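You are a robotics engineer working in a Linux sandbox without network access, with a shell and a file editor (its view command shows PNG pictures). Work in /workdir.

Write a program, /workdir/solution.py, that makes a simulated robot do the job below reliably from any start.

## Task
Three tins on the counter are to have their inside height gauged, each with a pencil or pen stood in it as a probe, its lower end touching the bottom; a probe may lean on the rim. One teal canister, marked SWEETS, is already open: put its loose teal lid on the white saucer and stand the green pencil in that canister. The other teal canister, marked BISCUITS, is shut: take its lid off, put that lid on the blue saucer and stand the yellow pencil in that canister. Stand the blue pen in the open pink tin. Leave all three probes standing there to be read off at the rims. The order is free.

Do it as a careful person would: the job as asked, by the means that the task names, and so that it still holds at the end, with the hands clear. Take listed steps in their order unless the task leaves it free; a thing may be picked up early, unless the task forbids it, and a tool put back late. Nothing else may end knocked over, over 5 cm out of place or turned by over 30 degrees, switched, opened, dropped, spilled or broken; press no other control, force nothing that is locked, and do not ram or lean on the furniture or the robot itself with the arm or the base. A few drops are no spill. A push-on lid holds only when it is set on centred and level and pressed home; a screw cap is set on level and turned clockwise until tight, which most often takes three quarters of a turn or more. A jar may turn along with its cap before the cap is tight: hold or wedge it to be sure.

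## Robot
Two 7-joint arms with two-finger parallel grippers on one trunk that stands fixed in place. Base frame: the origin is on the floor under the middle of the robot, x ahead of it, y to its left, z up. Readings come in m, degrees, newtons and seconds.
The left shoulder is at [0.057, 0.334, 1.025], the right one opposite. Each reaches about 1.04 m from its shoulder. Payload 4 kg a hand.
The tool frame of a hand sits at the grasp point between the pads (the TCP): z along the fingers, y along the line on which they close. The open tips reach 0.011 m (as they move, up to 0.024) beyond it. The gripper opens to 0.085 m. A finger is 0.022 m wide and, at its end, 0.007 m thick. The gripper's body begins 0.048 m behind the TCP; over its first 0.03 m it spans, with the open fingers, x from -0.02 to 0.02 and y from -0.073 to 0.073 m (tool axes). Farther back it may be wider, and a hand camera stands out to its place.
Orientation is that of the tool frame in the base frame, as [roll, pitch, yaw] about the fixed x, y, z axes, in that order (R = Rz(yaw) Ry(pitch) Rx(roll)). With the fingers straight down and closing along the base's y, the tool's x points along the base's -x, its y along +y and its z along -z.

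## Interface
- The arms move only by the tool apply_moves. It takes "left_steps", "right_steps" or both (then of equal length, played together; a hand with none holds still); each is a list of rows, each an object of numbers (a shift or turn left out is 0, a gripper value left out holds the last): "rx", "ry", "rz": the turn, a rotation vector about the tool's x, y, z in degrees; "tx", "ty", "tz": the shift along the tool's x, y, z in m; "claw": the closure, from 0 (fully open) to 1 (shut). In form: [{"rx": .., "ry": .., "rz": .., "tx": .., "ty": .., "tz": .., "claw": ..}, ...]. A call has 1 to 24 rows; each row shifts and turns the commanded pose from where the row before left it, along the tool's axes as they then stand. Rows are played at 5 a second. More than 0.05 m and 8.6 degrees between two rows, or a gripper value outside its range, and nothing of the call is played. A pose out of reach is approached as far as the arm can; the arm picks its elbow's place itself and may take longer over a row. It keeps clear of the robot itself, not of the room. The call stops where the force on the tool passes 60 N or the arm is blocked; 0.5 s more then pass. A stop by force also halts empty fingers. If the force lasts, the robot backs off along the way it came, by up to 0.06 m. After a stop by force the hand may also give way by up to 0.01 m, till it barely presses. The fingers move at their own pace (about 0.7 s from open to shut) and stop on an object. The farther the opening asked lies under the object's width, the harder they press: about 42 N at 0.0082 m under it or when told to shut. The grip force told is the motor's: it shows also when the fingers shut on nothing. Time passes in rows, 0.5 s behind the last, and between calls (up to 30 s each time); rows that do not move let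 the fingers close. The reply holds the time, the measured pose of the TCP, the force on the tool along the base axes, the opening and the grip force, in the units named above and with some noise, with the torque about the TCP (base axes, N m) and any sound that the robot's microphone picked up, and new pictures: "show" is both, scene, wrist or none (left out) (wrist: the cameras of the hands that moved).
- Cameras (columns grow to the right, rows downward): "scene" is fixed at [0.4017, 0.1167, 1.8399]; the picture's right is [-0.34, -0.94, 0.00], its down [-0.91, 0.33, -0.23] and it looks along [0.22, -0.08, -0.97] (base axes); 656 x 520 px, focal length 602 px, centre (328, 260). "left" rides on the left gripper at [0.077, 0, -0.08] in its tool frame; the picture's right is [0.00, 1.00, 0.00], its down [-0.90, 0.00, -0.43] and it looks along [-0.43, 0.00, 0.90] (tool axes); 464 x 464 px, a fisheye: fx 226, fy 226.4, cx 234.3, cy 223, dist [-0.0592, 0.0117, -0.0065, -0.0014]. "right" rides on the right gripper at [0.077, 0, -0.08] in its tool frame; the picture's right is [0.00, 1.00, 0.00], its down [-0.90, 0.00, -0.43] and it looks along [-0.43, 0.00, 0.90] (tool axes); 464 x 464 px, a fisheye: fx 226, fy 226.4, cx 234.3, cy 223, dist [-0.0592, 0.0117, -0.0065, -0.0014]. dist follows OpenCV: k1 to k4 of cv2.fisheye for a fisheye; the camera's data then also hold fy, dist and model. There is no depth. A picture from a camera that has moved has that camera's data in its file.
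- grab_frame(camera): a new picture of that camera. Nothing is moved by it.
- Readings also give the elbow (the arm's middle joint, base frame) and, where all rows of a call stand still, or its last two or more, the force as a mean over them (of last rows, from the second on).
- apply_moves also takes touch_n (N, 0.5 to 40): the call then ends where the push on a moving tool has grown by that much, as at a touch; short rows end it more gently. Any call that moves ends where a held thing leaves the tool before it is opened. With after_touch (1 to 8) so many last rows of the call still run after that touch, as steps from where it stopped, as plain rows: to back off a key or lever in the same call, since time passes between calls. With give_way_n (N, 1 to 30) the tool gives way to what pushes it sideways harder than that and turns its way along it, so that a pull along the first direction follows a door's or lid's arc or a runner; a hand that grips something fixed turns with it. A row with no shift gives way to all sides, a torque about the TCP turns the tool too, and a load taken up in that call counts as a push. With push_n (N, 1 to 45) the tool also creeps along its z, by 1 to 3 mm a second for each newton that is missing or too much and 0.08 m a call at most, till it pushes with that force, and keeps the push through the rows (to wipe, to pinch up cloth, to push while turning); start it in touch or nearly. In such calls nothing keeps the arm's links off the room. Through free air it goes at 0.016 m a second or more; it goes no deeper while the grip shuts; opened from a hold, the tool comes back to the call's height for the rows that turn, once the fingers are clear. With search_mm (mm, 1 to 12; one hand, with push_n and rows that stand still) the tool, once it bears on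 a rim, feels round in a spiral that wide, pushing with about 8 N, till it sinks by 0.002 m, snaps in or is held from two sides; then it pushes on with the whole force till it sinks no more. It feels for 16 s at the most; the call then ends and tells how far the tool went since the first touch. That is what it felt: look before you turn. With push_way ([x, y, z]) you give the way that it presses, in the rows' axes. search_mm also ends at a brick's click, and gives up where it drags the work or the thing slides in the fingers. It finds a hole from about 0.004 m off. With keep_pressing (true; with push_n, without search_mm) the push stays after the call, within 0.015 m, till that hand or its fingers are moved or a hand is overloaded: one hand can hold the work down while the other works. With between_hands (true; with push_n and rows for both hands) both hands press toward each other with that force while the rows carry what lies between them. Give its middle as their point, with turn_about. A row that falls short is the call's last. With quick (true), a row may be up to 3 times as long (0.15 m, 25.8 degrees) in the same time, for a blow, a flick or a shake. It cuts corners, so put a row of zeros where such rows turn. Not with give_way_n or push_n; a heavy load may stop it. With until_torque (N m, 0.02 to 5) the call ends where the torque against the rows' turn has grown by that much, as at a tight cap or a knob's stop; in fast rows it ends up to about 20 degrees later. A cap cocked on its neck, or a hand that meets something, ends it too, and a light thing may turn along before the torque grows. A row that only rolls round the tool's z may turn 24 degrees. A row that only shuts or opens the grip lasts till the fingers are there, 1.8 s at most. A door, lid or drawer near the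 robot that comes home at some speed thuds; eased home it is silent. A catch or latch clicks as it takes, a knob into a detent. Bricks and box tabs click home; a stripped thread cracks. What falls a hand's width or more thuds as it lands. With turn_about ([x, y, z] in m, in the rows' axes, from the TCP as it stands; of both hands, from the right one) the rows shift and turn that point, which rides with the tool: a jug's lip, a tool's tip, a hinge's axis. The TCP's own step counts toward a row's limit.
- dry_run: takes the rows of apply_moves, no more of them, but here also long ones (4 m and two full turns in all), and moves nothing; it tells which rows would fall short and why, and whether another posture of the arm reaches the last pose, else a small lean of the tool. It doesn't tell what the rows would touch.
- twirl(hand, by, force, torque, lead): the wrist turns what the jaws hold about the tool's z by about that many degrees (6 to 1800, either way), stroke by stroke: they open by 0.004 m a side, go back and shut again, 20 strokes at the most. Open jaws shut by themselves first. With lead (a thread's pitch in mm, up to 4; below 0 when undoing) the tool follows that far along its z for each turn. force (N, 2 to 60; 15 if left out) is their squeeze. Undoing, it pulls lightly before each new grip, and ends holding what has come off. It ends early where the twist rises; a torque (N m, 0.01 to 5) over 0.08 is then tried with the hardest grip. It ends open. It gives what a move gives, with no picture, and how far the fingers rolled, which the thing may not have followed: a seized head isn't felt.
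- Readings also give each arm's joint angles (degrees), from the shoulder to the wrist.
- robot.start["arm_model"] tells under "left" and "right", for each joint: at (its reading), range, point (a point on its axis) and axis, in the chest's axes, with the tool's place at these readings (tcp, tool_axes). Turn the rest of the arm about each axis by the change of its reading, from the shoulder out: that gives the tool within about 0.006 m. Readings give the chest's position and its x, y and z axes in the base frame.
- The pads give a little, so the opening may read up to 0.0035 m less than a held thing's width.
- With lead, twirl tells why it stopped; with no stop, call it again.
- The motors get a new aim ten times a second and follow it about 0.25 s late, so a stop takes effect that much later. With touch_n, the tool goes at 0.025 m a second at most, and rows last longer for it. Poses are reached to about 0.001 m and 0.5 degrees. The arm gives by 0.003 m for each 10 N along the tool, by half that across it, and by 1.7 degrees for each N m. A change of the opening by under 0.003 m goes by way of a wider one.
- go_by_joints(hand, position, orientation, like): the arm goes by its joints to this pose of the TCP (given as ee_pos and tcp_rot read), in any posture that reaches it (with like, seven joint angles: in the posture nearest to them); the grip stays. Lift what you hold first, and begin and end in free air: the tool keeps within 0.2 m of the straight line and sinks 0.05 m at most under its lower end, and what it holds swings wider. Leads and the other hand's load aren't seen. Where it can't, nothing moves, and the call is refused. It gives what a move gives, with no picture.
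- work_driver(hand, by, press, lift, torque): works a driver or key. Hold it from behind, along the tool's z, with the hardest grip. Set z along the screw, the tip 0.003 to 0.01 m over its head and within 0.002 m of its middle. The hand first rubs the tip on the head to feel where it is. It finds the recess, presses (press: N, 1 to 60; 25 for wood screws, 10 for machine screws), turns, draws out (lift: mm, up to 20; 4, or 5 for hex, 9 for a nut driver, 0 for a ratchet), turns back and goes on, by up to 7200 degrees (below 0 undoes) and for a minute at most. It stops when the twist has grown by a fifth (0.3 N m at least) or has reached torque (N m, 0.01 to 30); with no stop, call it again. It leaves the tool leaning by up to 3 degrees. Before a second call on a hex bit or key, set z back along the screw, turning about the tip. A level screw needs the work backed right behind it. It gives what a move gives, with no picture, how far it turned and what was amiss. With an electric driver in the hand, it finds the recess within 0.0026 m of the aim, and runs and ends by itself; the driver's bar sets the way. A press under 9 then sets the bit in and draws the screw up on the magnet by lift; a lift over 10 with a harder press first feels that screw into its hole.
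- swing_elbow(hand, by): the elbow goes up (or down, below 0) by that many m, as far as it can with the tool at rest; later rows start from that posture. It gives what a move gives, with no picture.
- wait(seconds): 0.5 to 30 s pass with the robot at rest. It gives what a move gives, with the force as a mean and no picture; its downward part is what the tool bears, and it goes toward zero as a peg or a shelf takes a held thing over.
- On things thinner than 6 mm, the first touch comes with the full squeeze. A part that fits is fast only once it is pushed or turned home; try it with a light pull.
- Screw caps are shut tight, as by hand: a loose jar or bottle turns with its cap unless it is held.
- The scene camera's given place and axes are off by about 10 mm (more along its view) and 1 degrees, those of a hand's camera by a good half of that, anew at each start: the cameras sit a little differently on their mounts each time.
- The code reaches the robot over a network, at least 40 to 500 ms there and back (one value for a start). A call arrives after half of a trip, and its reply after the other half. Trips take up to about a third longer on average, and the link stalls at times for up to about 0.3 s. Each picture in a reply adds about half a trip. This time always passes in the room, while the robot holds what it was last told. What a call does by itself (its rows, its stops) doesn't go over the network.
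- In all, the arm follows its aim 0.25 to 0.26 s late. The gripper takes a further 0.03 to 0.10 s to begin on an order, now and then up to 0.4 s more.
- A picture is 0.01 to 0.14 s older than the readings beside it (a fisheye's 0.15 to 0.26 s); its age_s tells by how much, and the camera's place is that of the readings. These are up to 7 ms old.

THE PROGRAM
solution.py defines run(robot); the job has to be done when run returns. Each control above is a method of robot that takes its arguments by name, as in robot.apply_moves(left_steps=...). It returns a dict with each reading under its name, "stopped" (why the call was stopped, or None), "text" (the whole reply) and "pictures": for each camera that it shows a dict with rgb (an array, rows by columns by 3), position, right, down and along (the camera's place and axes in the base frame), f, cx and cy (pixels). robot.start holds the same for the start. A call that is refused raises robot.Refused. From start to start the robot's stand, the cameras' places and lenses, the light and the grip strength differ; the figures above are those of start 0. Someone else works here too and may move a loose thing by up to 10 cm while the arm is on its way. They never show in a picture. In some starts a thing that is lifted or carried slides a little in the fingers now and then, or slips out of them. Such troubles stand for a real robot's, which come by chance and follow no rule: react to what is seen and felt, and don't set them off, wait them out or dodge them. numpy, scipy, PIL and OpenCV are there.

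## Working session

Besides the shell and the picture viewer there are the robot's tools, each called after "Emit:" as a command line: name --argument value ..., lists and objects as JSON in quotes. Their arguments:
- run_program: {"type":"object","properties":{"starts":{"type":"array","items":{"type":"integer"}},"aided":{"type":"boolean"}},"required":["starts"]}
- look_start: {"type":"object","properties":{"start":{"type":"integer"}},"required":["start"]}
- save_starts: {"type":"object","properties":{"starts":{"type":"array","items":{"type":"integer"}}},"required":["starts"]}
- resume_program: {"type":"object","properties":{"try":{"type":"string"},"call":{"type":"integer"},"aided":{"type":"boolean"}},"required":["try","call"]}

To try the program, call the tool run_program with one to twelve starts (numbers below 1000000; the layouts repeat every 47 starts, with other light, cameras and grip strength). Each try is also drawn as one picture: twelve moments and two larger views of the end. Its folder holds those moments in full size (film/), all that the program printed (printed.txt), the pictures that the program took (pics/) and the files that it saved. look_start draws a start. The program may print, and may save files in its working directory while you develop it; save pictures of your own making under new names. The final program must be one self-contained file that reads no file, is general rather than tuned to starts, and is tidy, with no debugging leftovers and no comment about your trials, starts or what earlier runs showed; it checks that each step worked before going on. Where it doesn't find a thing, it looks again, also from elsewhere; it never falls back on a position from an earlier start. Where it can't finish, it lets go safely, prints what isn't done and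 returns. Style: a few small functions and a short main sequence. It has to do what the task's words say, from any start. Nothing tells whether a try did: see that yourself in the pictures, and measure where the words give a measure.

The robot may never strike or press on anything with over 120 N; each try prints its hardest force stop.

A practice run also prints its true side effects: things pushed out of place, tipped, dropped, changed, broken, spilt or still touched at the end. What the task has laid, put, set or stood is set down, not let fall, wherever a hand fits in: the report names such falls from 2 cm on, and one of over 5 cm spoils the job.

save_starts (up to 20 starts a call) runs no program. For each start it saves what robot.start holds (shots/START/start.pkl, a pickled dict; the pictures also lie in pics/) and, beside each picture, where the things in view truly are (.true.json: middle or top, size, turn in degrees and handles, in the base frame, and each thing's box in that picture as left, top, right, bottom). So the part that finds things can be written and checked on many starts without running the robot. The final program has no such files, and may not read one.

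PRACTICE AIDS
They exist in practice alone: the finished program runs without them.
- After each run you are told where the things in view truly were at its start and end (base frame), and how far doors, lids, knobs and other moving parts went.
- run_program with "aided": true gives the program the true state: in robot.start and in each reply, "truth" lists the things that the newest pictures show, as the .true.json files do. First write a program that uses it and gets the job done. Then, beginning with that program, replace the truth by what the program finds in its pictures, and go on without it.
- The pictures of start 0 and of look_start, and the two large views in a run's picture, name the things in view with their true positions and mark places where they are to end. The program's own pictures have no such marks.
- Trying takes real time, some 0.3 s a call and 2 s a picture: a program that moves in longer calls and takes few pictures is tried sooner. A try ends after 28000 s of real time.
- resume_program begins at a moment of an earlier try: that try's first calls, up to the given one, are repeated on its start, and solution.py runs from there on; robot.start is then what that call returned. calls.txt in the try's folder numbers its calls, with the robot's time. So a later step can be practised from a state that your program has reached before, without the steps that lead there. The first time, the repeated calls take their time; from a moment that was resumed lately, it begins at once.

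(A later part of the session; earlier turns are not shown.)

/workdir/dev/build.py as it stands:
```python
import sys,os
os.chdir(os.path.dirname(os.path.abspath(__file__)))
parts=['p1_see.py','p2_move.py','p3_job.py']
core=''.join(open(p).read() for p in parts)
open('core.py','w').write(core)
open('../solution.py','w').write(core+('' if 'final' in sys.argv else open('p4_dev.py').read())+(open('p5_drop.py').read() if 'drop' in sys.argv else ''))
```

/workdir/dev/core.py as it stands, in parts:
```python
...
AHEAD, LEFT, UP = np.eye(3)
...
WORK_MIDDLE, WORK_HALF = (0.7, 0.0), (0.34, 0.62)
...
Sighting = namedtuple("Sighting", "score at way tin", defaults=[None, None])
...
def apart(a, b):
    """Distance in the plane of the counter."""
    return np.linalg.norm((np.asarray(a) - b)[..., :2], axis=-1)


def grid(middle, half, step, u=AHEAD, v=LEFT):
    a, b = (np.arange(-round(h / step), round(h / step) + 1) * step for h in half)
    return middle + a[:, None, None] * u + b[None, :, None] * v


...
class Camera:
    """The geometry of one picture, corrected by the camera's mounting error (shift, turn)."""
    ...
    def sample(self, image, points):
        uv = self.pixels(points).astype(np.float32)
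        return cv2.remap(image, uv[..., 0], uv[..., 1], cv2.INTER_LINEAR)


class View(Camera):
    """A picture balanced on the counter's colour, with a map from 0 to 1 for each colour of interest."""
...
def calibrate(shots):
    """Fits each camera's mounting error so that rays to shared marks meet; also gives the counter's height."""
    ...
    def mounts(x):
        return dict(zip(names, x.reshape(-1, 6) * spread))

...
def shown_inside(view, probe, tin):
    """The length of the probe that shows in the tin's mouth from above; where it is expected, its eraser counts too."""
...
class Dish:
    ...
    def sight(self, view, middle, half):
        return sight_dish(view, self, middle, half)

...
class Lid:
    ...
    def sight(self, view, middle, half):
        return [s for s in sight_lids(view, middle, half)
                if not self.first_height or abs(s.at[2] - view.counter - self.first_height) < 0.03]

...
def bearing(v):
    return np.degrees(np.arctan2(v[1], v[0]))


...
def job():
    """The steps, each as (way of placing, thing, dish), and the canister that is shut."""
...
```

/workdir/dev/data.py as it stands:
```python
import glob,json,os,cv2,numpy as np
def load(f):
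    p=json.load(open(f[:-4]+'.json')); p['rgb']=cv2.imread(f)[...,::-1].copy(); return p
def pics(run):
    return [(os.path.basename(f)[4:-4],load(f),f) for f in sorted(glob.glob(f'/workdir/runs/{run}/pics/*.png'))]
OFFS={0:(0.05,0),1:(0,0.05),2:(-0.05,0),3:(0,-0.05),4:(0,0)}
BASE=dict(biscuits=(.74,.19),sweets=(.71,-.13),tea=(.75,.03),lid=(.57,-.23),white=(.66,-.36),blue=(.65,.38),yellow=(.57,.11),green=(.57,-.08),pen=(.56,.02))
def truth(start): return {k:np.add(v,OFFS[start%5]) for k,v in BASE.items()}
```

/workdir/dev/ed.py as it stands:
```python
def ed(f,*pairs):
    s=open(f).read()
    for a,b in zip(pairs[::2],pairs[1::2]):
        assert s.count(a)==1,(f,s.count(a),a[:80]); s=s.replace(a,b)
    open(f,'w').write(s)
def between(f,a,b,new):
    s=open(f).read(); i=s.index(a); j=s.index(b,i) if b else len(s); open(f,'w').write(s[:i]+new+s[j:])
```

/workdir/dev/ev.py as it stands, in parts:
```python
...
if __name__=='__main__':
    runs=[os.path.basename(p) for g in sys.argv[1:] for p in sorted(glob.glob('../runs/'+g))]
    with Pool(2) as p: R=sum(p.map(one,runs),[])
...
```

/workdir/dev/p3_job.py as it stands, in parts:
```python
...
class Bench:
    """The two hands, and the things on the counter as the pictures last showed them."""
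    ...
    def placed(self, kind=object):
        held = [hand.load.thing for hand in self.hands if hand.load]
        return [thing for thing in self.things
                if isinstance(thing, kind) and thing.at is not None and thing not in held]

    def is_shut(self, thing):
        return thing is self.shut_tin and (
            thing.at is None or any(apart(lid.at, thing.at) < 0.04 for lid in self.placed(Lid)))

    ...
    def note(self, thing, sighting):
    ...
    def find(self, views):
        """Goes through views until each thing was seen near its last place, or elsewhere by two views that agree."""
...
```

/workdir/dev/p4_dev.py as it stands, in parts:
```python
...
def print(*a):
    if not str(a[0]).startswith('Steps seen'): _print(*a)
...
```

Emit:
run_program --starts '[100,101,102,103,104,105,106,107,108,109,110,111]'

```text
start 100: the program ran to its end; ended at 499 s after 249 calls; force stops 0; side effects: none; picture: runs/020_start100/film.png
truly, at the start (base frame, m): canister middle [0.74, 0.24, 0.835], turned -90.0 degrees; pencil middle [0.57, 0.16, 0.764], turned 0.0 degrees; pencil middle [0.57, -0.03, 0.764], turned 0.0 degrees; jar top [0.71, -0.08, 0.764], turned -90.0 degrees; pen middle [0.56, 0.07, 0.765], turned 0.0 degrees; tea top [0.75, 0.08, 0.764], turned -90.0 degrees; lid middle [0.57, -0.18, 0.782], turned -90.0 degrees; saucer top [0.66, -0.31, 0.766], turned -90.0 degrees; lid middle [0.74, 0.24, 0.918], turned -90.0 degrees; saucer top [0.65, 0.43, 0.766], turned -90.0 degrees; saucer middle [0.65, 0.43, 0.77], turned -90.0 degrees
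truly, at the end (base frame, m): canister middle [0.74, 0.24, 0.835], turned -90.0 degrees; pencil middle [0.763, 0.237, 0.847], turned 172.0 degrees; jar top [0.74, 0.24, 0.764], turned -90.0 degrees; pencil middle [0.73, -0.07, 0.847], turned -159.0 degrees; jar top [0.71, -0.08, 0.764], turned -90.0 degrees; pen middle [0.767, 0.069, 0.832], turned 157.0 degrees; tea top [0.75, 0.08, 0.764], turned -90.0 degrees; lid middle [0.66, -0.312, 0.794], turned -104.0 degrees; saucer top [0.66, -0.31, 0.766], turned -89.0 degrees; lid middle [0.65, 0.431, 0.794], turned -73.0 degrees; saucer top [0.65, 0.43, 0.766], turned -90.0 degrees; saucer middle [0.65, 0.43, 0.77], turned -90.0 degrees; open mango pouch middle [0.61, 0.805, 0.768]
truly, parts that move: sealer timer dial turns from 0 (shut) to 180 (open) degrees: 0 at the start, 0 to 0 on the way, 0 at the end; sealer arm turns from -24 (shut) to 0 (open) degrees: -24 at the start, -24 to -24 on the way, -24 at the end; kitchen scale tare button slides from 0 (shut) to 2 (open) mm: -0 at the start, -0 to -0 on the way, -0 at the end; left stock cupboard door turns from 0 (shut) to 108 (open) degrees: 0 at the start, 0 to 0 on the way, 0 at the end
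Steps seen to be done: 0 of 5.
Steps seen to be done: 1 of 5.
Steps seen to be done: 2 of 5.
Steps seen to be done: 3 of 5.
Steps seen to be done: 4 of 5.
Steps seen to be done: 5 of 5.

start 101: the program ran to its end; ended at 422 s after 234 calls; force stops 0; side effects: none; picture: runs/020_start101/film.png
truly, at the start (base frame, m): canister middle [0.69, 0.19, 0.835], turned -90.0 degrees; pencil middle [0.52, 0.11, 0.764], turned 0.0 degrees; pencil middle [0.52, -0.08, 0.764], turned 0.0 degrees; jar top [0.66, -0.13, 0.764], turned -90.0 degrees; pen middle [0.51, 0.02, 0.765], turned 0.0 degrees; tea top [0.7, 0.03, 0.764], turned -90.0 degrees; lid middle [0.52, -0.23, 0.782], turned -90.0 degrees; saucer top [0.61, -0.36, 0.766], turned -90.0 degrees; lid middle [0.69, 0.19, 0.918], turned -90.0 degrees; saucer top [0.6, 0.38, 0.766], turned -90.0 degrees; saucer middle [0.6, 0.38, 0.77], turned -90.0 degrees; canister middle [0.66, -0.13, 0.835], turned -90.0 degrees; tea tin middle [0.7, 0.03, 0.816], turned -90.0 degrees; sealer timer dial middle [0.781, 0.27, 0.788], turned to 0.0 degrees (shut 0.0, open 180.0); saucer middle [0.61, -0.36, 0.77], turned -90.0 degrees; sponge middle [0.76, 0.43, 0.776]
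truly, at the end (base frame, m): canister middle [0.689, 0.189, 0.835], turned -90.0 degrees; pencil middle [0.71, 0.183, 0.847], turned 174.0 degrees; pencil middle [0.683, -0.125, 0.847], turned -163.0 degrees; jar top [0.66, -0.13, 0.764], turned -90.0 degrees; pen middle [0.717, 0.019, 0.832], turned 158.0 degrees; tea top [0.7, 0.03, 0.764], turned -90.0 degrees; lid middle [0.611, -0.364, 0.794], turned -107.0 degrees; saucer top [0.61, -0.361, 0.766], turned -89.0 degrees; lid middle [0.599, 0.377, 0.794], turned -72.0 degrees; saucer top [0.6, 0.38, 0.766], turned -90.0 degrees; open mango pouch middle [0.56, 0.755, 0.768]; saucer middle [0.6, 0.38, 0.77], turned -90.0 degrees; kitchen scale tare button middle [0.746, 0.666, 0.779], slid to -0.0 (shut 0.0, open 0.002); saucer middle [0.61, -0.361, 0.77], turned -89.0 degrees; sealed nutmeg pouch middle [0.775, -0.585, 0.767]
truly, parts that move: sealer timer dial turns from 0 (shut) to 180 (open) degrees: 0 at the start, 0 to 0 on the way, 0 at the end; sealer arm turns from -24 (shut) to 0 (open) degrees: -24 at the start, -24 to -24 on the way, -24 at the end; kitchen scale tare button slides from 0 (shut) to 2 (open) mm: -0 at the start, -0 to -0 on the way, -0 at the end; left stock cupboard door turns from 0 (shut) to 108 (open) degrees: 0 at the start, 0 to 0 on the way, 0 at the end
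Steps seen to be done: 0 of 5.
Steps seen to be done: 1 of 5.
Steps seen to be done: 2 of 5.
Steps seen to be done: 3 of 5.
Steps seen to be done: 4 of 5.
Steps seen to be done: 5 of 5.

start 102: the program ran to its end; ended at 455 s after 235 calls; force stops 0; side effects: none; picture: runs/020_start102/film.png
truly, at the start (base frame, m): canister middle [0.74, 0.14, 0.835], turned -90.0 degrees; pencil middle [0.57, 0.06, 0.764], turned 0.0 degrees; pencil middle [0.57, -0.13, 0.764], turned 0.0 degrees; jar top [0.71, -0.18, 0.764], turned -90.0 degrees; pen middle [0.56, -0.03, 0.765], turned 0.0 degrees; tea top [0.75, -0.02, 0.764], turned -90.0 degrees; lid middle [0.57, -0.28, 0.782], turned -90.0 degrees; saucer top [0.66, -0.41, 0.766], turned -90.0 degrees; lid middle [0.74, 0.14, 0.918], turned -90.0 degrees; saucer top [0.65, 0.33, 0.766], turned -90.0 degrees; canister middle [0.71, -0.18, 0.835], turned -90.0 degrees; tea tin middle [0.75, -0.02, 0.816], turned -90.0 degrees
truly, at the end (base frame, m): canister middle [0.74, 0.141, 0.835], turned -90.0 degrees; pencil middle [0.764, 0.136, 0.847], turned 164.0 degrees; jar top [0.74, 0.141, 0.764], turned -90.0 degrees; pencil middle [0.731, -0.174, 0.847], turned -173.0 degrees; jar top [0.71, -0.18, 0.764], turned -90.0 degrees; pen middle [0.767, -0.004, 0.831], turned -129.0 degrees; tea top [0.75, -0.02, 0.764], turned -90.0 degrees; lid middle [0.663, -0.41, 0.794], turned -105.0 degrees; saucer top [0.66, -0.41, 0.766], turned -90.0 degrees; lid middle [0.651, 0.333, 0.794], turned -74.0 degrees; saucer top [0.65, 0.33, 0.766], turned -91.0 degrees; open mango pouch middle [0.61, 0.705, 0.768]; saucer middle [0.66, -0.41, 0.77], turned -90.0 degrees
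truly, parts that move: sealer timer dial turns from 0 (shut) to 180 (open) degrees: 0 at the start, 0 to 0 on the way, 0 at the end; sealer arm turns from -24 (shut) to 0 (open) degrees: -24 at the start, -24 to -24 on the way, -24 at the end; kitchen scale tare button slides from 0 (shut) to 2 (open) mm: -0 at the start, -0 to -0 on the way, -0 at the end; left stock cupboard door turns from 0 (shut) to 108 (open) degrees: 0 at the start, 0 to 0 on the way, 0 at the end
Steps seen to be done: 0 of 5.
Steps seen to be done: 1 of 5.
Steps seen to be done: 2 of 5.
Steps seen to be done: 3 of 5.
Steps seen to be done: 4 of 5.
Steps seen to be done: 5 of 5.

start 103: the program ran to its end; ended at 476 s after 270 calls; force stops 0; side effects: none; picture: runs/020_start103/film.png
truly, at the start (base frame, m): canister middle [0.74, 0.19, 0.835], turned -90.0 degrees; pencil middle [0.57, 0.11, 0.764], turned 0.0 degrees; jar top [0.74, 0.19, 0.764], turned -90.0 degrees; pencil middle [0.57, -0.08, 0.764], turned 0.0 degrees; jar top [0.71, -0.13, 0.764], turned -90.0 degrees; pen middle [0.56, 0.02, 0.765], turned 0.0 degrees; tea top [0.75, 0.03, 0.764], turned -90.0 degrees; lid middle [0.57, -0.23, 0.782], turned -90.0 degrees; saucer top [0.66, -0.36, 0.766], turned -90.0 degrees; lid middle [0.74, 0.19, 0.918], turned -90.0 degrees; saucer top [0.65, 0.38, 0.766], turned -90.0 degrees; canister middle [0.71, -0.13, 0.835], turned -90.0 degrees; saucer middle [0.65, 0.38, 0.77], turned -90.0 degrees; saucer middle [0.66, -0.36, 0.77], turned -90.0 degrees
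truly, at the end (base frame, m): canister middle [0.74, 0.191, 0.835], turned -90.0 degrees; pencil middle [0.762, 0.186, 0.847], turned 164.0 degrees; pencil middle [0.732, -0.124, 0.847], turned -171.0 degrees; jar top [0.71, -0.13, 0.764], turned -90.0 degrees; pen middle [0.767, 0.021, 0.832], turned 155.0 degrees; tea top [0.75, 0.03, 0.764], turned -90.0 degrees; lid middle [0.663, -0.361, 0.794], turned -105.0 degrees; saucer top [0.661, -0.36, 0.766], turned -90.0 degrees; lid middle [0.65, 0.381, 0.794], turned -73.0 degrees; saucer top [0.65, 0.38, 0.766], turned -90.0 degrees; open mango pouch middle [0.61, 0.755, 0.768]; saucer middle [0.65, 0.38, 0.77], turned -90.0 degrees; saucer middle [0.661, -0.36, 0.77], turned -90.0 degrees
truly, parts that move: sealer timer dial turns from 0 (shut) to 180 (open) degrees: 0 at the start, 0 to 0 on the way, 0 at the end; sealer arm turns from -24 (shut) to 0 (open) degrees: -24 at the start, -24 to -24 on the way, -24 at the end; kitchen scale tare button slides from 0 (shut) to 2 (open) mm: -0 at the start, -0 to -0 on the way, -0 at the end; left stock cupboard door turns from 0 (shut) to 108 (open) degrees: 0 at the start, 0 to 0 on the way, 0 at the end
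Steps seen to be done: 0 of 5.
Steps seen to be done: 1 of 5.
Steps seen to be done: 2 of 5.
Steps seen to be done: 3 of 5.
Steps seen to be done: 4 of 5.
Steps seen to be done: 5 of 5.

start 104: the program ran to its end; ended at 526 s after 262 calls; force stops 0; side effects: none; picture: runs/020_start104/film.png
truly, at the start (base frame, m): canister middle [0.79, 0.19, 0.835], turned -90.0 degrees; pencil middle [0.62, 0.11, 0.764], turned 0.0 degrees; jar top [0.79, 0.19, 0.764], turned -90.0 degrees; pencil middle [0.62, -0.08, 0.764], turned 0.0 degrees; jar top [0.76, -0.13, 0.764], turned -90.0 degrees; pen middle [0.61, 0.02, 0.765], turned 0.0 degrees; tea top [0.8, 0.03, 0.764], turned -90.0 degrees; lid middle [0.62, -0.23, 0.782], turned -90.0 degrees; saucer top [0.71, -0.36, 0.766], turned -90.0 degrees; lid middle [0.79, 0.19, 0.918], turned -90.0 degrees; saucer top [0.7, 0.38, 0.766], turned -90.0 degrees; saucer middle [0.7, 0.38, 0.77], turned -90.0 degrees; canister middle [0.76, -0.13, 0.835], turned -90.0 degrees
truly, at the end (base frame, m): canister middle [0.79, 0.19, 0.835], turned -90.0 degrees; pencil middle [0.81, 0.182, 0.847], turned 180.0 degrees; jar top [0.79, 0.19, 0.764], turned -90.0 degrees; pencil middle [0.782, -0.125, 0.847], turned -164.0 degrees; jar top [0.76, -0.13, 0.764], turned -90.0 degrees; pen middle [0.816, 0.018, 0.832], turned 164.0 degrees; tea top [0.8, 0.03, 0.764], turned -90.0 degrees; lid middle [0.711, -0.359, 0.794], turned -102.0 degrees; saucer top [0.71, -0.36, 0.766], turned -90.0 degrees; lid middle [0.702, 0.376, 0.794], turned -73.0 degrees; saucer top [0.7, 0.38, 0.766], turned -89.0 degrees; open mango pouch middle [0.66, 0.755, 0.768]
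truly, parts that move: sealer timer dial turns from 0 (shut) to 180 (open) degrees: 0 at the start, 0 to 0 on the way, 0 at the end; sealer arm turns from -24 (shut) to 0 (open) degrees: -24 at the start, -24 to -24 on the way, -24 at the end; kitchen scale tare button slides from 0 (shut) to 2 (open) mm: -0 at the start, -0 to -0 on the way, -0 at the end; left stock cupboard door turns from 0 (shut) to 108 (open) degrees: 0 at the start, 0 to 0 on the way, 0 at the end
Steps seen to be done: 0 of 5.
Steps seen to be done: 1 of 5.
Steps seen to be done: 2 of 5.
Steps seen to be done: 3 of 5.
Steps seen to be done: 4 of 5.
Setback: the fingers missed the yellow pencil.
Steps seen to be done: 4 of 5.
Steps seen to be done: 5 of 5.

start 105: the program ran to its end; ended at 556 s after 270 calls; force stops 0; side effects: none; picture: runs/020_start105/film.png
truly, at the start (base frame, m): canister middle [0.74, 0.24, 0.835], turned -90.0 degrees; pencil middle [0.57, 0.16, 0.764], turned 0.0 degrees; pencil middle [0.57, -0.03, 0.764], turned 0.0 degrees; jar top [0.71, -0.08, 0.764], turned -90.0 degrees; pen middle [0.56, 0.07, 0.765], turned 0.0 degrees; tea top [0.75, 0.08, 0.764], turned -90.0 degrees; lid middle [0.57, -0.18, 0.782], turned -90.0 degrees; saucer top [0.66, -0.31, 0.766], turned -90.0 degrees; lid middle [0.74, 0.24, 0.918], turned -90.0 degrees; saucer top [0.65, 0.43, 0.766], turned -90.0 degrees; canister middle [0.71, -0.08, 0.835], turned -90.0 degrees; saucer middle [0.66, -0.31, 0.77], turned -90.0 degrees
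truly, at the end (base frame, m): canister middle [0.74, 0.241, 0.835], turned -90.0 degrees; pencil middle [0.762, 0.237, 0.847], turned 168.0 degrees; pencil middle [0.732, -0.073, 0.847], turned -159.0 degrees; jar top [0.71, -0.08, 0.764], turned -90.0 degrees; pen middle [0.767, 0.07, 0.832], turned 162.0 degrees; tea top [0.75, 0.08, 0.764], turned -90.0 degrees; lid middle [0.661, -0.312, 0.794], turned -105.0 degrees; saucer top [0.66, -0.31, 0.766], turned -90.0 degrees; lid middle [0.649, 0.428, 0.794], turned -74.0 degrees; saucer top [0.65, 0.43, 0.766], turned -90.0 degrees; saucer middle [0.65, 0.43, 0.77], turned -90.0 degrees
truly, parts that move: sealer timer dial turns from 0 (shut) to 180 (open) degrees: 0 at the start, 0 to 0 on the way, 0 at the end; sealer arm turns from -24 (shut) to 0 (open) degrees: -24 at the start, -24 to -24 on the way, -24 at the end; kitchen scale tare button slides from 0 (shut) to 2 (open) mm: -0 at the start, -0 to -0 on the way, -0 at the end; left stock cupboard door turns from 0 (shut) to 108 (open) degrees: 0 at the start, 0 to 0 on the way, 0 at the end
Steps seen to be done: 0 of 5.
Steps seen to be done: 1 of 5.
Steps seen to be done: 2 of 5.
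Steps seen to be done: 3 of 5.
Steps seen to be done: 4 of 5.
Steps seen to be done: 5 of 5.

start 106: the program ran to its end; ended at 457 s after 234 calls; force stops 0; side effects: none; picture: runs/020_start106/film.png
truly, at the start (base frame, m): canister middle [0.69, 0.19, 0.835], turned -90.0 degrees; pencil middle [0.52, 0.11, 0.764], turned 0.0 degrees; pencil middle [0.52, -0.08, 0.764], turned 0.0 degrees; jar top [0.66, -0.13, 0.764], turned -90.0 degrees; pen middle [0.51, 0.02, 0.765], turned 0.0 degrees; tea top [0.7, 0.03, 0.764], turned -90.0 degrees; lid middle [0.52, -0.23, 0.782], turned -90.0 degrees; saucer top [0.61, -0.36, 0.766], turned -90.0 degrees; lid middle [0.69, 0.19, 0.918], turned -90.0 degrees; saucer top [0.6, 0.38, 0.766], turned -90.0 degrees; canister middle [0.66, -0.13, 0.835], turned -90.0 degrees; tea tin middle [0.7, 0.03, 0.816], turned -90.0 degrees; saucer middle [0.6, 0.38, 0.77], turned -90.0 degrees; saucer middle [0.61, -0.36, 0.77], turned -90.0 degrees
truly, at the end (base frame, m): canister middle [0.69, 0.189, 0.835], turned -90.0 degrees; pencil middle [0.714, 0.185, 0.848], turned 164.0 degrees; jar top [0.69, 0.189, 0.764], turned -90.0 degrees; pencil middle [0.681, -0.122, 0.847], turned -164.0 degrees; jar top [0.66, -0.13, 0.764], turned -90.0 degrees; pen middle [0.716, 0.018, 0.832], turned 154.0 degrees; tea top [0.7, 0.03, 0.764], turned -90.0 degrees; lid middle [0.612, -0.362, 0.794], turned -105.0 degrees; saucer top [0.61, -0.36, 0.766], turned -90.0 degrees; lid middle [0.601, 0.379, 0.794], turned -72.0 degrees; saucer top [0.6, 0.379, 0.766], turned -89.0 degrees; saucer middle [0.6, 0.379, 0.77], turned -89.0 degrees; kitchen scale tare button middle [0.746, 0.666, 0.779],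 slid to -0.0 (shut 0.0, open 0.002); saucer middle [0.61, -0.36, 0.77], turned -90.0 degrees; sealed nutmeg pouch middle [0.775, -0.585, 0.767]
truly, parts that move: sealer timer dial turns from 0 (shut) to 180 (open) degrees: 0 at the start, 0 to 0 on the way, 0 at the end; sealer arm turns from -24 (shut) to 0 (open) degrees: -24 at the start, -24 to -24 on the way, -24 at the end; kitchen scale tare button slides from 0 (shut) to 2 (open) mm: -0 at the start, -0 to -0 on the way, -0 at the end; left stock cupboard door turns from 0 (shut) to 108 (open) degrees: 0 at the start, 0 to 0 on the way, 0 at the end
Steps seen to be done: 0 of 5.
Steps seen to be done: 1 of 5.
Steps seen to be done: 2 of 5.
Steps seen to be done: 3 of 5.
Steps seen to be done: 4 of 5.
Steps seen to be done: 5 of 5.

start 107: the program ran to its end; ended at 394 s after 235 calls; force stops 0; side effects: none; picture: runs/020_start107/film.png
truly, at the start (base frame, m): canister middle [0.74, 0.14, 0.835], turned -90.0 degrees; pencil middle [0.57, 0.06, 0.764], turned 0.0 degrees; pencil middle [0.57, -0.13, 0.764], turned 0.0 degrees; jar top [0.71, -0.18, 0.764], turned -90.0 degrees; pen middle [0.56, -0.03, 0.765], turned 0.0 degrees; tea top [0.75, -0.02, 0.764], turned -90.0 degrees; lid middle [0.57, -0.28, 0.782], turned -90.0 degrees; saucer top [0.66, -0.41, 0.766], turned -90.0 degrees; lid middle [0.74, 0.14, 0.918], turned -90.0 degrees; saucer top [0.65, 0.33, 0.766], turned -90.0 degrees; saucer middle [0.65, 0.33, 0.77], turned -90.0 degrees; sealer timer dial middle [0.831, 0.22, 0.788], turned to 0.0 degrees (shut 0.0, open 180.0); canister middle [0.71, -0.18, 0.835], turned -90.0 degrees; tea tin middle [0.75, -0.02, 0.816], turned -90.0 degrees;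 sponge middle [0.81, 0.38, 0.776]
truly, at the end (base frame, m): canister middle [0.74, 0.141, 0.835], turned -90.0 degrees; pencil middle [0.763, 0.137, 0.847], turned 162.0 degrees; jar top [0.74, 0.141, 0.764], turned -90.0 degrees; pencil middle [0.733, -0.175, 0.847], turned -166.0 degrees; jar top [0.71, -0.18, 0.764], turned -90.0 degrees; pen middle [0.765, -0.004, 0.832], turned -133.0 degrees; tea top [0.75, -0.02, 0.764], turned -90.0 degrees; lid middle [0.662, -0.414, 0.794], turned -103.0 degrees; saucer top [0.66, -0.41, 0.766], turned -90.0 degrees; lid middle [0.652, 0.334, 0.794], turned -75.0 degrees; saucer top [0.65, 0.33, 0.766], turned -91.0 degrees; saucer middle [0.66, -0.41, 0.77], turned -90.0 degrees
truly, parts that move: sealer timer dial turns from 0 (shut) to 180 (open) degrees: 0 at the start, 0 to 0 on the way, 0 at the end; sealer arm turns from -24 (shut) to 0 (open) degrees: -24 at the start, -24 to -24 on the way, -24 at the end; kitchen scale tare button slides from 0 (shut) to 2 (open) mm: -0 at the start, -0 to -0 on the way, -0 at the end; left stock cupboard door turns from 0 (shut) to 108 (open) degrees: 0 at the start, 0 to 0 on the way, 0 at the end
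Steps seen to be done: 0 of 5.
Steps seen to be done: 1 of 5.
Steps seen to be done: 2 of 5.
Steps seen to be done: 3 of 5.
Steps seen to be done: 4 of 5.
Steps seen to be done: 5 of 5.

start 108: the program ran to its end; ended at 522 s after 255 calls; force stops 0; side effects: none; picture: runs/020_start108/film.png
truly, at the start (base frame, m): canister middle [0.74, 0.19, 0.835], turned -90.0 degrees; pencil middle [0.57, 0.11, 0.764], turned 0.0 degrees; jar top [0.74, 0.19, 0.764], turned -90.0 degrees; pencil middle [0.57, -0.08, 0.764], turned 0.0 degrees; jar top [0.71, -0.13, 0.764], turned -90.0 degrees; pen middle [0.56, 0.02, 0.765], turned 0.0 degrees; tea top [0.75, 0.03, 0.764], turned -90.0 degrees; lid middle [0.57, -0.23, 0.782], turned -90.0 degrees; saucer top [0.66, -0.36, 0.766], turned -90.0 degrees; lid middle [0.74, 0.19, 0.918], turned -90.0 degrees; saucer top [0.65, 0.38, 0.766], turned -90.0 degrees; canister middle [0.71, -0.13, 0.835], turned -90.0 degrees; saucer middle [0.66, -0.36, 0.77], turned -90.0 degrees; tea tin middle [0.75, 0.03, 0.816], turned -90.0 degrees; teacup middle [0.82, -0.3, 0.791], turned 60.0 degrees; thank-you card middle [0.81, -0.16, 0.761], turned -95.0 degrees
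truly, at the end (base frame, m): canister middle [0.74, 0.189, 0.835], turned -90.0 degrees; pencil middle [0.762, 0.184, 0.847], turned 167.0 degrees; jar top [0.74, 0.189, 0.764], turned -90.0 degrees; pencil middle [0.732, -0.125, 0.847], turned -169.0 degrees; jar top [0.71, -0.13, 0.764], turned -90.0 degrees; pen middle [0.766, 0.019, 0.832], turned 156.0 degrees; tea top [0.75, 0.03, 0.764], turned -90.0 degrees; lid middle [0.662, -0.361, 0.794], turned -103.0 degrees; saucer top [0.66, -0.36, 0.766], turned -90.0 degrees; lid middle [0.65, 0.379, 0.794], turned -73.0 degrees; saucer top [0.65, 0.38, 0.766], turned -90.0 degrees; saucer middle [0.65, 0.38, 0.77], turned -90.0 degrees; saucer middle [0.66, -0.36, 0.77], turned -90.0 degrees
truly, parts that move: sealer timer dial turns from 0 (shut) to 180 (open) degrees: 0 at the start, 0 to 0 on the way, 0 at the end; sealer arm turns from -24 (shut) to 0 (open) degrees: -24 at the start, -24 to -24 on the way, -24 at the end; kitchen scale tare button slides from 0 (shut) to 2 (open) mm: -0 at the start, -0 to -0 on the way, -0 at the end; left stock cupboard door turns from 0 (shut) to 108 (open) degrees: 0 at the start, 0 to 0 on the way, 0 at the end
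Steps seen to be done: 0 of 5.
Steps seen to be done: 1 of 5.
Steps seen to be done: 2 of 5.
Setback: the fingers missed the blue pen.
Steps seen to be done: 2 of 5.
Steps seen to be done: 3 of 5.
Steps seen to be done: 4 of 5.
Steps seen to be done: 5 of 5.

start 109: the program ran to its end; ended at 487 s after 236 calls; force stops 0; side effects: none; picture: runs/020_start109/film.png
truly, at the start (base frame, m): canister middle [0.79, 0.19, 0.835], turned -90.0 degrees; pencil middle [0.62, 0.11, 0.764], turned 0.0 degrees; pencil middle [0.62, -0.08, 0.764], turned 0.0 degrees; jar top [0.76, -0.13, 0.764], turned -90.0 degrees; pen middle [0.61, 0.02, 0.765], turned 0.0 degrees; tea top [0.8, 0.03, 0.764], turned -90.0 degrees; lid middle [0.62, -0.23, 0.782], turned -90.0 degrees; saucer top [0.71, -0.36, 0.766], turned -90.0 degrees; lid middle [0.79, 0.19, 0.918], turned -90.0 degrees; saucer top [0.7, 0.38, 0.766], turned -90.0 degrees; canister middle [0.76, -0.13, 0.835], turned -90.0 degrees; saucer middle [0.7, 0.38, 0.77], turned -90.0 degrees
truly, at the end (base frame, m): canister middle [0.79, 0.19, 0.835], turned -90.0 degrees; pencil middle [0.812, 0.185, 0.847], turned 172.0 degrees; jar top [0.79, 0.19, 0.764], turned -90.0 degrees; pencil middle [0.781, -0.121, 0.847], turned -165.0 degrees; jar top [0.76, -0.13, 0.764], turned -90.0 degrees; pen middle [0.816, 0.018, 0.832], turned 157.0 degrees; tea top [0.8, 0.03, 0.764], turned -90.0 degrees; lid middle [0.71, -0.36, 0.794], turned -103.0 degrees; saucer top [0.71, -0.36, 0.766], turned -90.0 degrees; lid middle [0.7, 0.379, 0.794], turned -74.0 degrees; saucer top [0.7, 0.38, 0.766], turned -90.0 degrees
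truly, parts that move: sealer timer dial turns from 0 (shut) to 180 (open) degrees: 0 at the start, 0 to 0 on the way, 0 at the end; sealer arm turns from -24 (shut) to 0 (open) degrees: -24 at the start, -24 to -24 on the way, -24 at the end; kitchen scale tare button slides from 0 (shut) to 2 (open) mm: -0 at the start, -0 to -0 on the way, -0 at the end; left stock cupboard door turns from 0 (shut) to 108 (open) degrees: 0 at the start, 0 to 0 on the way, 0 at the end
Steps seen to be done: 0 of 5.
Steps seen to be done: 1 of 5.
Steps seen to be done: 2 of 5.
Steps seen to be done: 3 of 5.
Steps seen to be done: 4 of 5.
Steps seen to be done: 5 of 5.

start 110: the program ran to its end; ended at 492 s after 262 calls; force stops 0; side effects: none; picture: runs/020_start110/film.png
truly, at the start (base frame, m): canister middle [0.74, 0.24, 0.835], turned -90.0 degrees; pencil middle [0.57, 0.16, 0.764], turned 0.0 degrees; jar top [0.74, 0.24, 0.764], turned -90.0 degrees; pencil middle [0.57, -0.03, 0.764], turned 0.0 degrees; jar top [0.71, -0.08, 0.764], turned -90.0 degrees; pen middle [0.56, 0.07, 0.765], turned 0.0 degrees; tea top [0.75, 0.08, 0.764], turned -90.0 degrees; lid middle [0.57, -0.18, 0.782], turned -90.0 degrees; saucer top [0.66, -0.31, 0.766], turned -90.0 degrees; lid middle [0.74, 0.24, 0.918], turned -90.0 degrees; saucer top [0.65, 0.43, 0.766], turned -90.0 degrees; canister middle [0.71, -0.08, 0.835], turned -90.0 degrees; saucer middle [0.66, -0.31, 0.77], turned -90.0 degrees; tea tin middle [0.75, 0.08, 0.816], turned -90.0 degrees
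truly, at the end (base frame, m): canister middle [0.74, 0.239, 0.835], turned -90.0 degrees; pencil middle [0.763, 0.234, 0.847], turned 164.0 degrees; jar top [0.74, 0.239, 0.764], turned -90.0 degrees; pencil middle [0.731, -0.091, 0.848], turned 147.0 degrees; jar top [0.71, -0.08, 0.764], turned -90.0 degrees; pen middle [0.767, 0.07, 0.832], turned 160.0 degrees; tea top [0.75, 0.08, 0.764], turned -90.0 degrees; lid middle [0.661, -0.313, 0.794], turned -105.0 degrees; saucer top [0.66, -0.31, 0.766], turned -90.0 degrees; lid middle [0.65, 0.43, 0.794], turned -73.0 degrees; saucer top [0.65, 0.43, 0.766], turned -90.0 degrees; saucer middle [0.65, 0.43, 0.77], turned -90.0 degrees; open mango pouch middle [0.61, 0.805, 0.768]
truly, parts that move: sealer timer dial turns from 0 (shut) to 180 (open) degrees: 0 at the start, 0 to 0 on the way, 0 at the end; sealer arm turns from -24 (shut) to 0 (open) degrees: -24 at the start, -24 to -24 on the way, -24 at the end; kitchen scale tare button slides from 0 (shut) to 2 (open) mm: -0 at the start, -0 to -0 on the way, -0 at the end; left stock cupboard door turns from 0 (shut) to 108 (open) degrees: 0 at the start, 0 to 0 on the way, 0 at the end
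Steps seen to be done: 0 of 5.
Steps seen to be done: 1 of 5.
Steps seen to be done: 2 of 5.
Steps seen to be done: 3 of 5.
Setback: the green pencil slipped out of the fingers.
Steps seen to be done: 3 of 5.
Steps seen to be done: 4 of 5.
Steps seen to be done: 5 of 5.

start 111: the program ran to its end; ended at 512 s after 290 calls; force stops 0; side effects: none; picture: runs/020_start111/film.png
truly, at the start (base frame, m): canister middle [0.69, 0.19, 0.835], turned -90.0 degrees; pencil middle [0.52, 0.11, 0.764], turned 0.0 degrees; pencil middle [0.52, -0.08, 0.764], turned 0.0 degrees; jar top [0.66, -0.13, 0.764], turned -90.0 degrees; pen middle [0.51, 0.02, 0.765], turned 0.0 degrees; tea top [0.7, 0.03, 0.764], turned -90.0 degrees; lid middle [0.52, -0.23, 0.782], turned -90.0 degrees; saucer top [0.61, -0.36, 0.766], turned -90.0 degrees; lid middle [0.69, 0.19, 0.918], turned -90.0 degrees; saucer top [0.6, 0.38, 0.766], turned -90.0 degrees; canister middle [0.66, -0.13, 0.835], turned -90.0 degrees; saucer middle [0.61, -0.36, 0.77], turned -90.0 degrees; tea tin middle [0.7, 0.03, 0.816], turned -90.0 degrees; saucer middle [0.6, 0.38, 0.77], turned -90.0 degrees
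truly, at the end (base frame, m): canister middle [0.689, 0.188, 0.835], turned -90.0 degrees; pencil middle [0.712, 0.184, 0.847], turned 169.0 degrees; jar top [0.689, 0.188, 0.764], turned -90.0 degrees; pencil middle [0.683, -0.125, 0.848], turned -160.0 degrees; jar top [0.66, -0.13, 0.764], turned -90.0 degrees; pen middle [0.716, 0.013, 0.831], turned 142.0 degrees; tea top [0.7, 0.03, 0.764], turned -90.0 degrees; lid middle [0.615, -0.364, 0.794], turned -107.0 degrees; saucer top [0.61, -0.36, 0.766], turned -90.0 degrees; lid middle [0.6, 0.378, 0.794], turned -72.0 degrees; saucer top [0.6, 0.38, 0.766], turned -90.0 degrees; saucer middle [0.6, 0.38, 0.77], turned -90.0 degrees; saucer middle [0.61, -0.36, 0.77], turned -90.0 degrees; sealed nutmeg pouch middle [0.775, -0.585, 0.767]
truly, parts that move: sealer timer dial turns from 0 (shut) to 180 (open) degrees: 0 at the start, 0 to 0 on the way, 0 at the end; sealer arm turns from -24 (shut) to 0 (open) degrees: -24 at the start, -24 to -24 on the way, -24 at the end; kitchen scale tare button slides from 0 (shut) to 2 (open) mm: -0 at the start, -0 to -0 on the way, -0 at the end; left stock cupboard door turns from 0 (shut) to 108 (open) degrees: 0 at the start, 0 to 0 on the way, 0 at the end
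Steps seen to be done: 0 of 5.
Steps seen to be done: 1 of 5.
Steps seen to be done: 2 of 5.
Setback: the blue pen slipped out of the fingers.
Steps seen to be done: 2 of 5.
Setback: the blue pen has to be laid straight and taken by its end.
Steps seen to be done: 2 of 5.
Steps seen to be done: 3 of 5.
Steps seen to be done: 4 of 5.
Steps seen to be done: 5 of 5.
```

```bash
cd /workdir/dev; cat > endview.py <<'EOF'
"""rectified top views from the program's last scene picture of each run"""
import sys,glob,cv2,numpy as np,data
from core import *
tiles=[]
for d in sorted(glob.glob('../runs/'+sys.argv[1])):
    f=sorted(glob.glob(d+'/pics/*scene.png'))[-1]; cam=Camera(p:=data.load(f))
    t=cam.sample(p['rgb'],grid(np.array([0.71,0.0,0.86]),(0.15,0.5),0.0016,-AHEAD,-LEFT)).copy()
    cv2.putText(t,d.split('_')[-1],(4,16),0,0.55,(255,0,0),2); tiles.append(t)
if len(tiles)%2: tiles.append(tiles[0]*0)
im=np.vstack([np.hstack(tiles[i:i+2]) for i in range(0,len(tiles),2)]); cv2.imwrite('z.png',im[...,::-1]); print(im.shape)
EOF
python3 endview.py '020_*'
```

```text
(1134, 1250, 3)
```

View /workdir/dev/z.png

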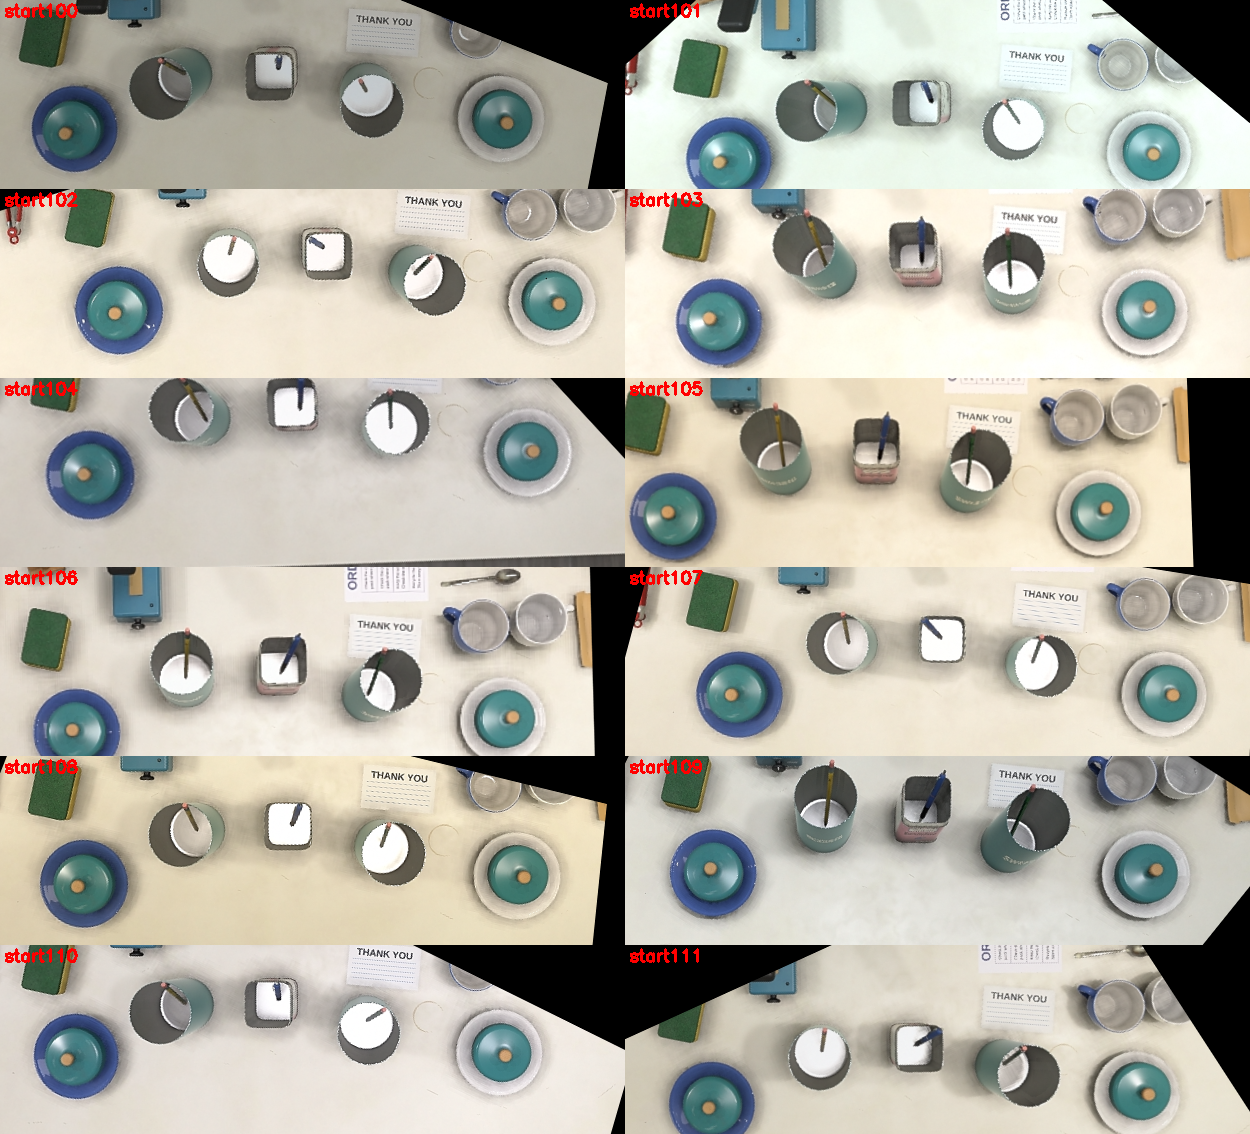

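```bash
cd /workdir/dev; for r in 020_start104 020_start108; do echo $r; ls ../runs/$r/pics/*.png | xargs -n1 basename | tr '\n' ' '; echo; done; sed -n '196,232p' ../runs/020_start104/calls.txt | cut -c1-220; cat > t_miss.py <<'EOF'
import sys,data,numpy as np
from core import *
steps,_=job(); P={t.name:t for _,t,_ in steps}
for run,name in (('020_start104','yellow pencil'),('020_start108','blue pen')):
    S=data.pics(run)[3:]; m,z=calibrate([p[:2] for p in S[:13]]); print(run,name)
    for n,p,f in S[12:]:
        v=View(p,m[n],z); s=max(P[name].sight(v,np.array(WORK_MIDDLE),WORK_HALF),key=lambda s:s.score,default=None)
        if s and s.score>.7: print('  ',f[-14:],round(s.score,2),np.round(s.at,3),round(bearing(s.way)))
EOF
python3 t_miss.py
```

```text
020_start104
000_left.png 000_right.png 000_scene.png 014_left.png 017_left.png 021_left.png 024_left.png 028_left.png 031_left.png 040_right.png 043_right.png 047_right.png 050_right.png 054_right.png 057_right.png 063_scene.png 064_scene.png 068_right.png 085_left.png 105_scene.png 108_left.png 125_right.png 144_scene.png 148_left.png 162_left.png 167_right.png 186_scene.png 190_right.png 204_right.png 210_left.png 228_scene.png 232_left.png 248_scene.png 251_left.png 260_left.png 274_left.png 279_right.png 297_scene.png 
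020_start108
000_left.png 000_right.png 000_scene.png 015_left.png 018_left.png 022_left.png 025_left.png 029_left.png 032_left.png 041_right.png 044_right.png 048_right.png 051_right.png 055_right.png 058_right.png 064_scene.png 065_scene.png 069_right.png 086_left.png 106_scene.png 109_left.png 126_right.png 145_scene.png 149_left.png 166_scene.png 170_left.png 183_left.png 189_right.png 208_scene.png 212_right.png 226_right.png 232_left.png 249_scene.png 253_left.png 267_left.png 272_right.png 290_scene.png 
196 383.2 s go_by_joints
197 384.8 s apply_moves
198 385.1 s grab_frame
199 386.7 s dry_run
200 392.6 s apply_moves
201 393.6 s apply_moves
202 393.9 s grab_frame
203 396.9 s apply_moves
204 397.4 s dry_run
205 399.4 s apply_moves
206 400.4 s apply_moves
207 402.0 s apply_moves
208 405.4 s apply_moves
209 406.4 s apply_moves
210 407.6 s apply_moves
211 409.0 s apply_moves
212 409.4 s dry_run
213 414.9 s apply_moves
214 416.3 s apply_moves
215 417.4 s go_by_joints
216 419.2 s apply_moves
217 419.6 s grab_frame
218 423.1 s dry_run
219 427.7 s apply_moves
220 428.1 s grab_frame
221 430.0 s dry_run
222 434.7 s apply_moves
223 435.8 s go_by_joints
224 436.8 s apply_moves
225 437.2 s dry_run
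226 442.9 s apply_moves
227 444.2 s apply_moves
228 444.6 s grab_frame
229 447.7 s apply_moves
230 448.0 s dry_run
231 449.9 s apply_moves
232 451.0 s apply_moves
020_start104 yellow pencil
   /063_scene.png 0.73 [0.621 0.109 0.766] 0
   /064_scene.png 0.73 [0.621 0.109 0.766] 0
   /068_right.png 0.97 [0.62  0.107 0.766] 0
   /105_scene.png 0.72 [0.621 0.109 0.766] 0
   s/108_left.png 0.95 [0.619 0.11  0.766] 0
   /125_right.png 0.98 [0.62  0.108 0.766] 0
   /144_scene.png 0.72 [0.621 0.109 0.766] 0
   s/148_left.png 0.95 [0.621 0.109 0.766] 0
   /167_right.png 0.98 [0.621 0.107 0.766] -1
   /186_scene.png 0.73 [0.621 0.109 0.766] 0
   /190_right.png 0.97 [0.622 0.108 0.766] -2
   /204_right.png 0.98 [0.62  0.108 0.766] 0
   /228_scene.png 0.72 [0.621 0.109 0.766] 0
   s/232_left.png 0.96 [0.622 0.109 0.766] 0
   s/251_left.png 0.98 [0.642 0.02  0.766] -5
   s/260_left.png 0.96 [0.644 0.02  0.766] -5
   /279_right.png 0.86 [0.949 0.477 0.766] 54
020_start108 blue pen
   /064_scene.png 0.96 [0.559 0.021 0.766] 0
   /065_scene.png 0.96 [0.559 0.021 0.766] 0
   /069_right.png 0.97 [0.56  0.02  0.766] -3
   s/086_left.png 0.81 [ 0.823 -0.304  0.766] -170
   /106_scene.png 0.96 [0.559 0.021 0.766] 0
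   s/109_left.png 0.74 [0.607 0.379 0.766] 51
   /126_right.png 0.74 [0.59  0.42  0.766] 71
   /145_scene.png 0.96 [0.559 0.021 0.766] 0
   s/149_left.png 0.93 [0.565 0.021 0.766] 0
   /166_scene.png 0.92 [0.607 0.048 0.766] 0
   s/170_left.png 0.91 [0.612 0.049 0.766] 1
   s/183_left.png 0.77 [0.634 0.333 0.766] 173
   /189_right.png 0.88 [0.635 0.336 0.766] -180
   /212_right.png 0.78 [0.686 0.357 0.766] -155
   /226_right.png 0.89 [0.626 0.34  0.766] 171
   s/232_left.png 0.73 [ 0.81  -0.005  0.766] 153
   s/253_left.png 0.91 [0.668 0.336 0.766] -19
   s/267_left.png 0.82 [0.634 0.33  0.766] 173
   /272_right.png 0.84 [0.627 0.336 0.766] 172
```

```bash
cd /workdir/dev; cat > e10.py <<'EOF'
from ed import *
between('p3_job.py','    def sighting(','    def note(','''    def is_free_for(self, thing, at):
        """A lying probe is never within a dish, and other things are never where one of their kind already is."""
        if isinstance(thing, Probe):
            return all(apart(at, dish.at) > dish.half for dish in self.placed(Dish))
        return all(apart(at, other.at) > 0.06 for other in self.placed(type(thing)) if other is not thing)

    def standing(self, view, probe, dishes):
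        """Sightings of the probe in those of the dishes that are open tins and hold no other probe."""
        taken = [other.tin for other in self.placed(Probe) if other is not probe]
        tins = [dish for dish in dishes if dish and dish.is_tin and dish not in taken and not self.is_shut(dish)]
        return [Sighting(shown, tin.at, -UP, tin) for tin in tins if (shown := shown_inside(view, probe, tin)) > 0.005]

    def sighting(self, view, thing, everywhere=False):
        """The best sighting that can be the thing's; away from the last known place it has to be a sure one."""
        area = (WORK_MIDDLE, WORK_HALF) if everywhere else (thing.at, (0.12, 0.12))
        found = [s for s in thing.sight(view, *area) if self.is_free_for(thing, s.at)
                 and s.score > (thing.FAIR if not everywhere and apart(s.at, thing.at) < 0.015 else thing.SURE)]
        if isinstance(thing, Probe) and (not found or thing.tin and not everywhere):
            found = self.standing(view, thing, self.placed(Dish) if everywhere else [thing.tin])
        return max(found, key=lambda s: s.score, default=None)

''')
EOF
python3 e10.py; python3 build.py final; cp core.py core_v7.py; awk 'length>120{print FNR": "length}' ../solution.py
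python3 - <<'EOF'
import data,numpy as np
from core import *
class R: start={}
for run in '020_start108','020_start111':
    steps,shut=job(); b=Bench(R,[d for *_,d in steps]+[t for _,t,_ in steps],shut)
    S=data.pics(run)[3:]; b.mounts,b.counter=calibrate([p[:2] for p in S[:13]])
    print(b.find(View(p,b.mounts[n],b.counter) for n,p,_ in reversed(S[:13])),[(t.name,np.round(t.at,3).tolist()) for t in b.things][-3:])
    n,p,_=S[-1]; v=View(p,b.mounts[n],b.counter)
    for _,t,d in steps[2:]:
        t.tin,t.at=d,d.at
    steps[1][1].at=None
    print(n,[(t.name,(s:=b.sighting(v,t)) and (round(s.score,3),s.tin.name)) for _,t,_ in steps[2:]])
EOF
```

```text
set() [('blue pen', [0.562, 0.02, 0.766]), ('green pencil', [0.571, -0.081, 0.765]), ('yellow pencil', [0.572, 0.108, 0.765])]
scene [('blue pen', (np.float64(0.011), 'pink tin')), ('green pencil', (np.float64(0.006), 'SWEETS canister')), ('yellow pencil', (np.float64(0.016), 'BISCUITS canister'))]
set() [('blue pen', [0.511, 0.021, 0.765]), ('green pencil', [0.52, -0.08, 0.764]), ('yellow pencil', [0.521, 0.11, 0.764])]
scene [('blue pen', (np.float64(0.018), 'pink tin')), ('green pencil', (np.float64(0.009), 'SWEETS canister')), ('yellow pencil', (np.float64(0.006), 'BISCUITS canister'))]
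```

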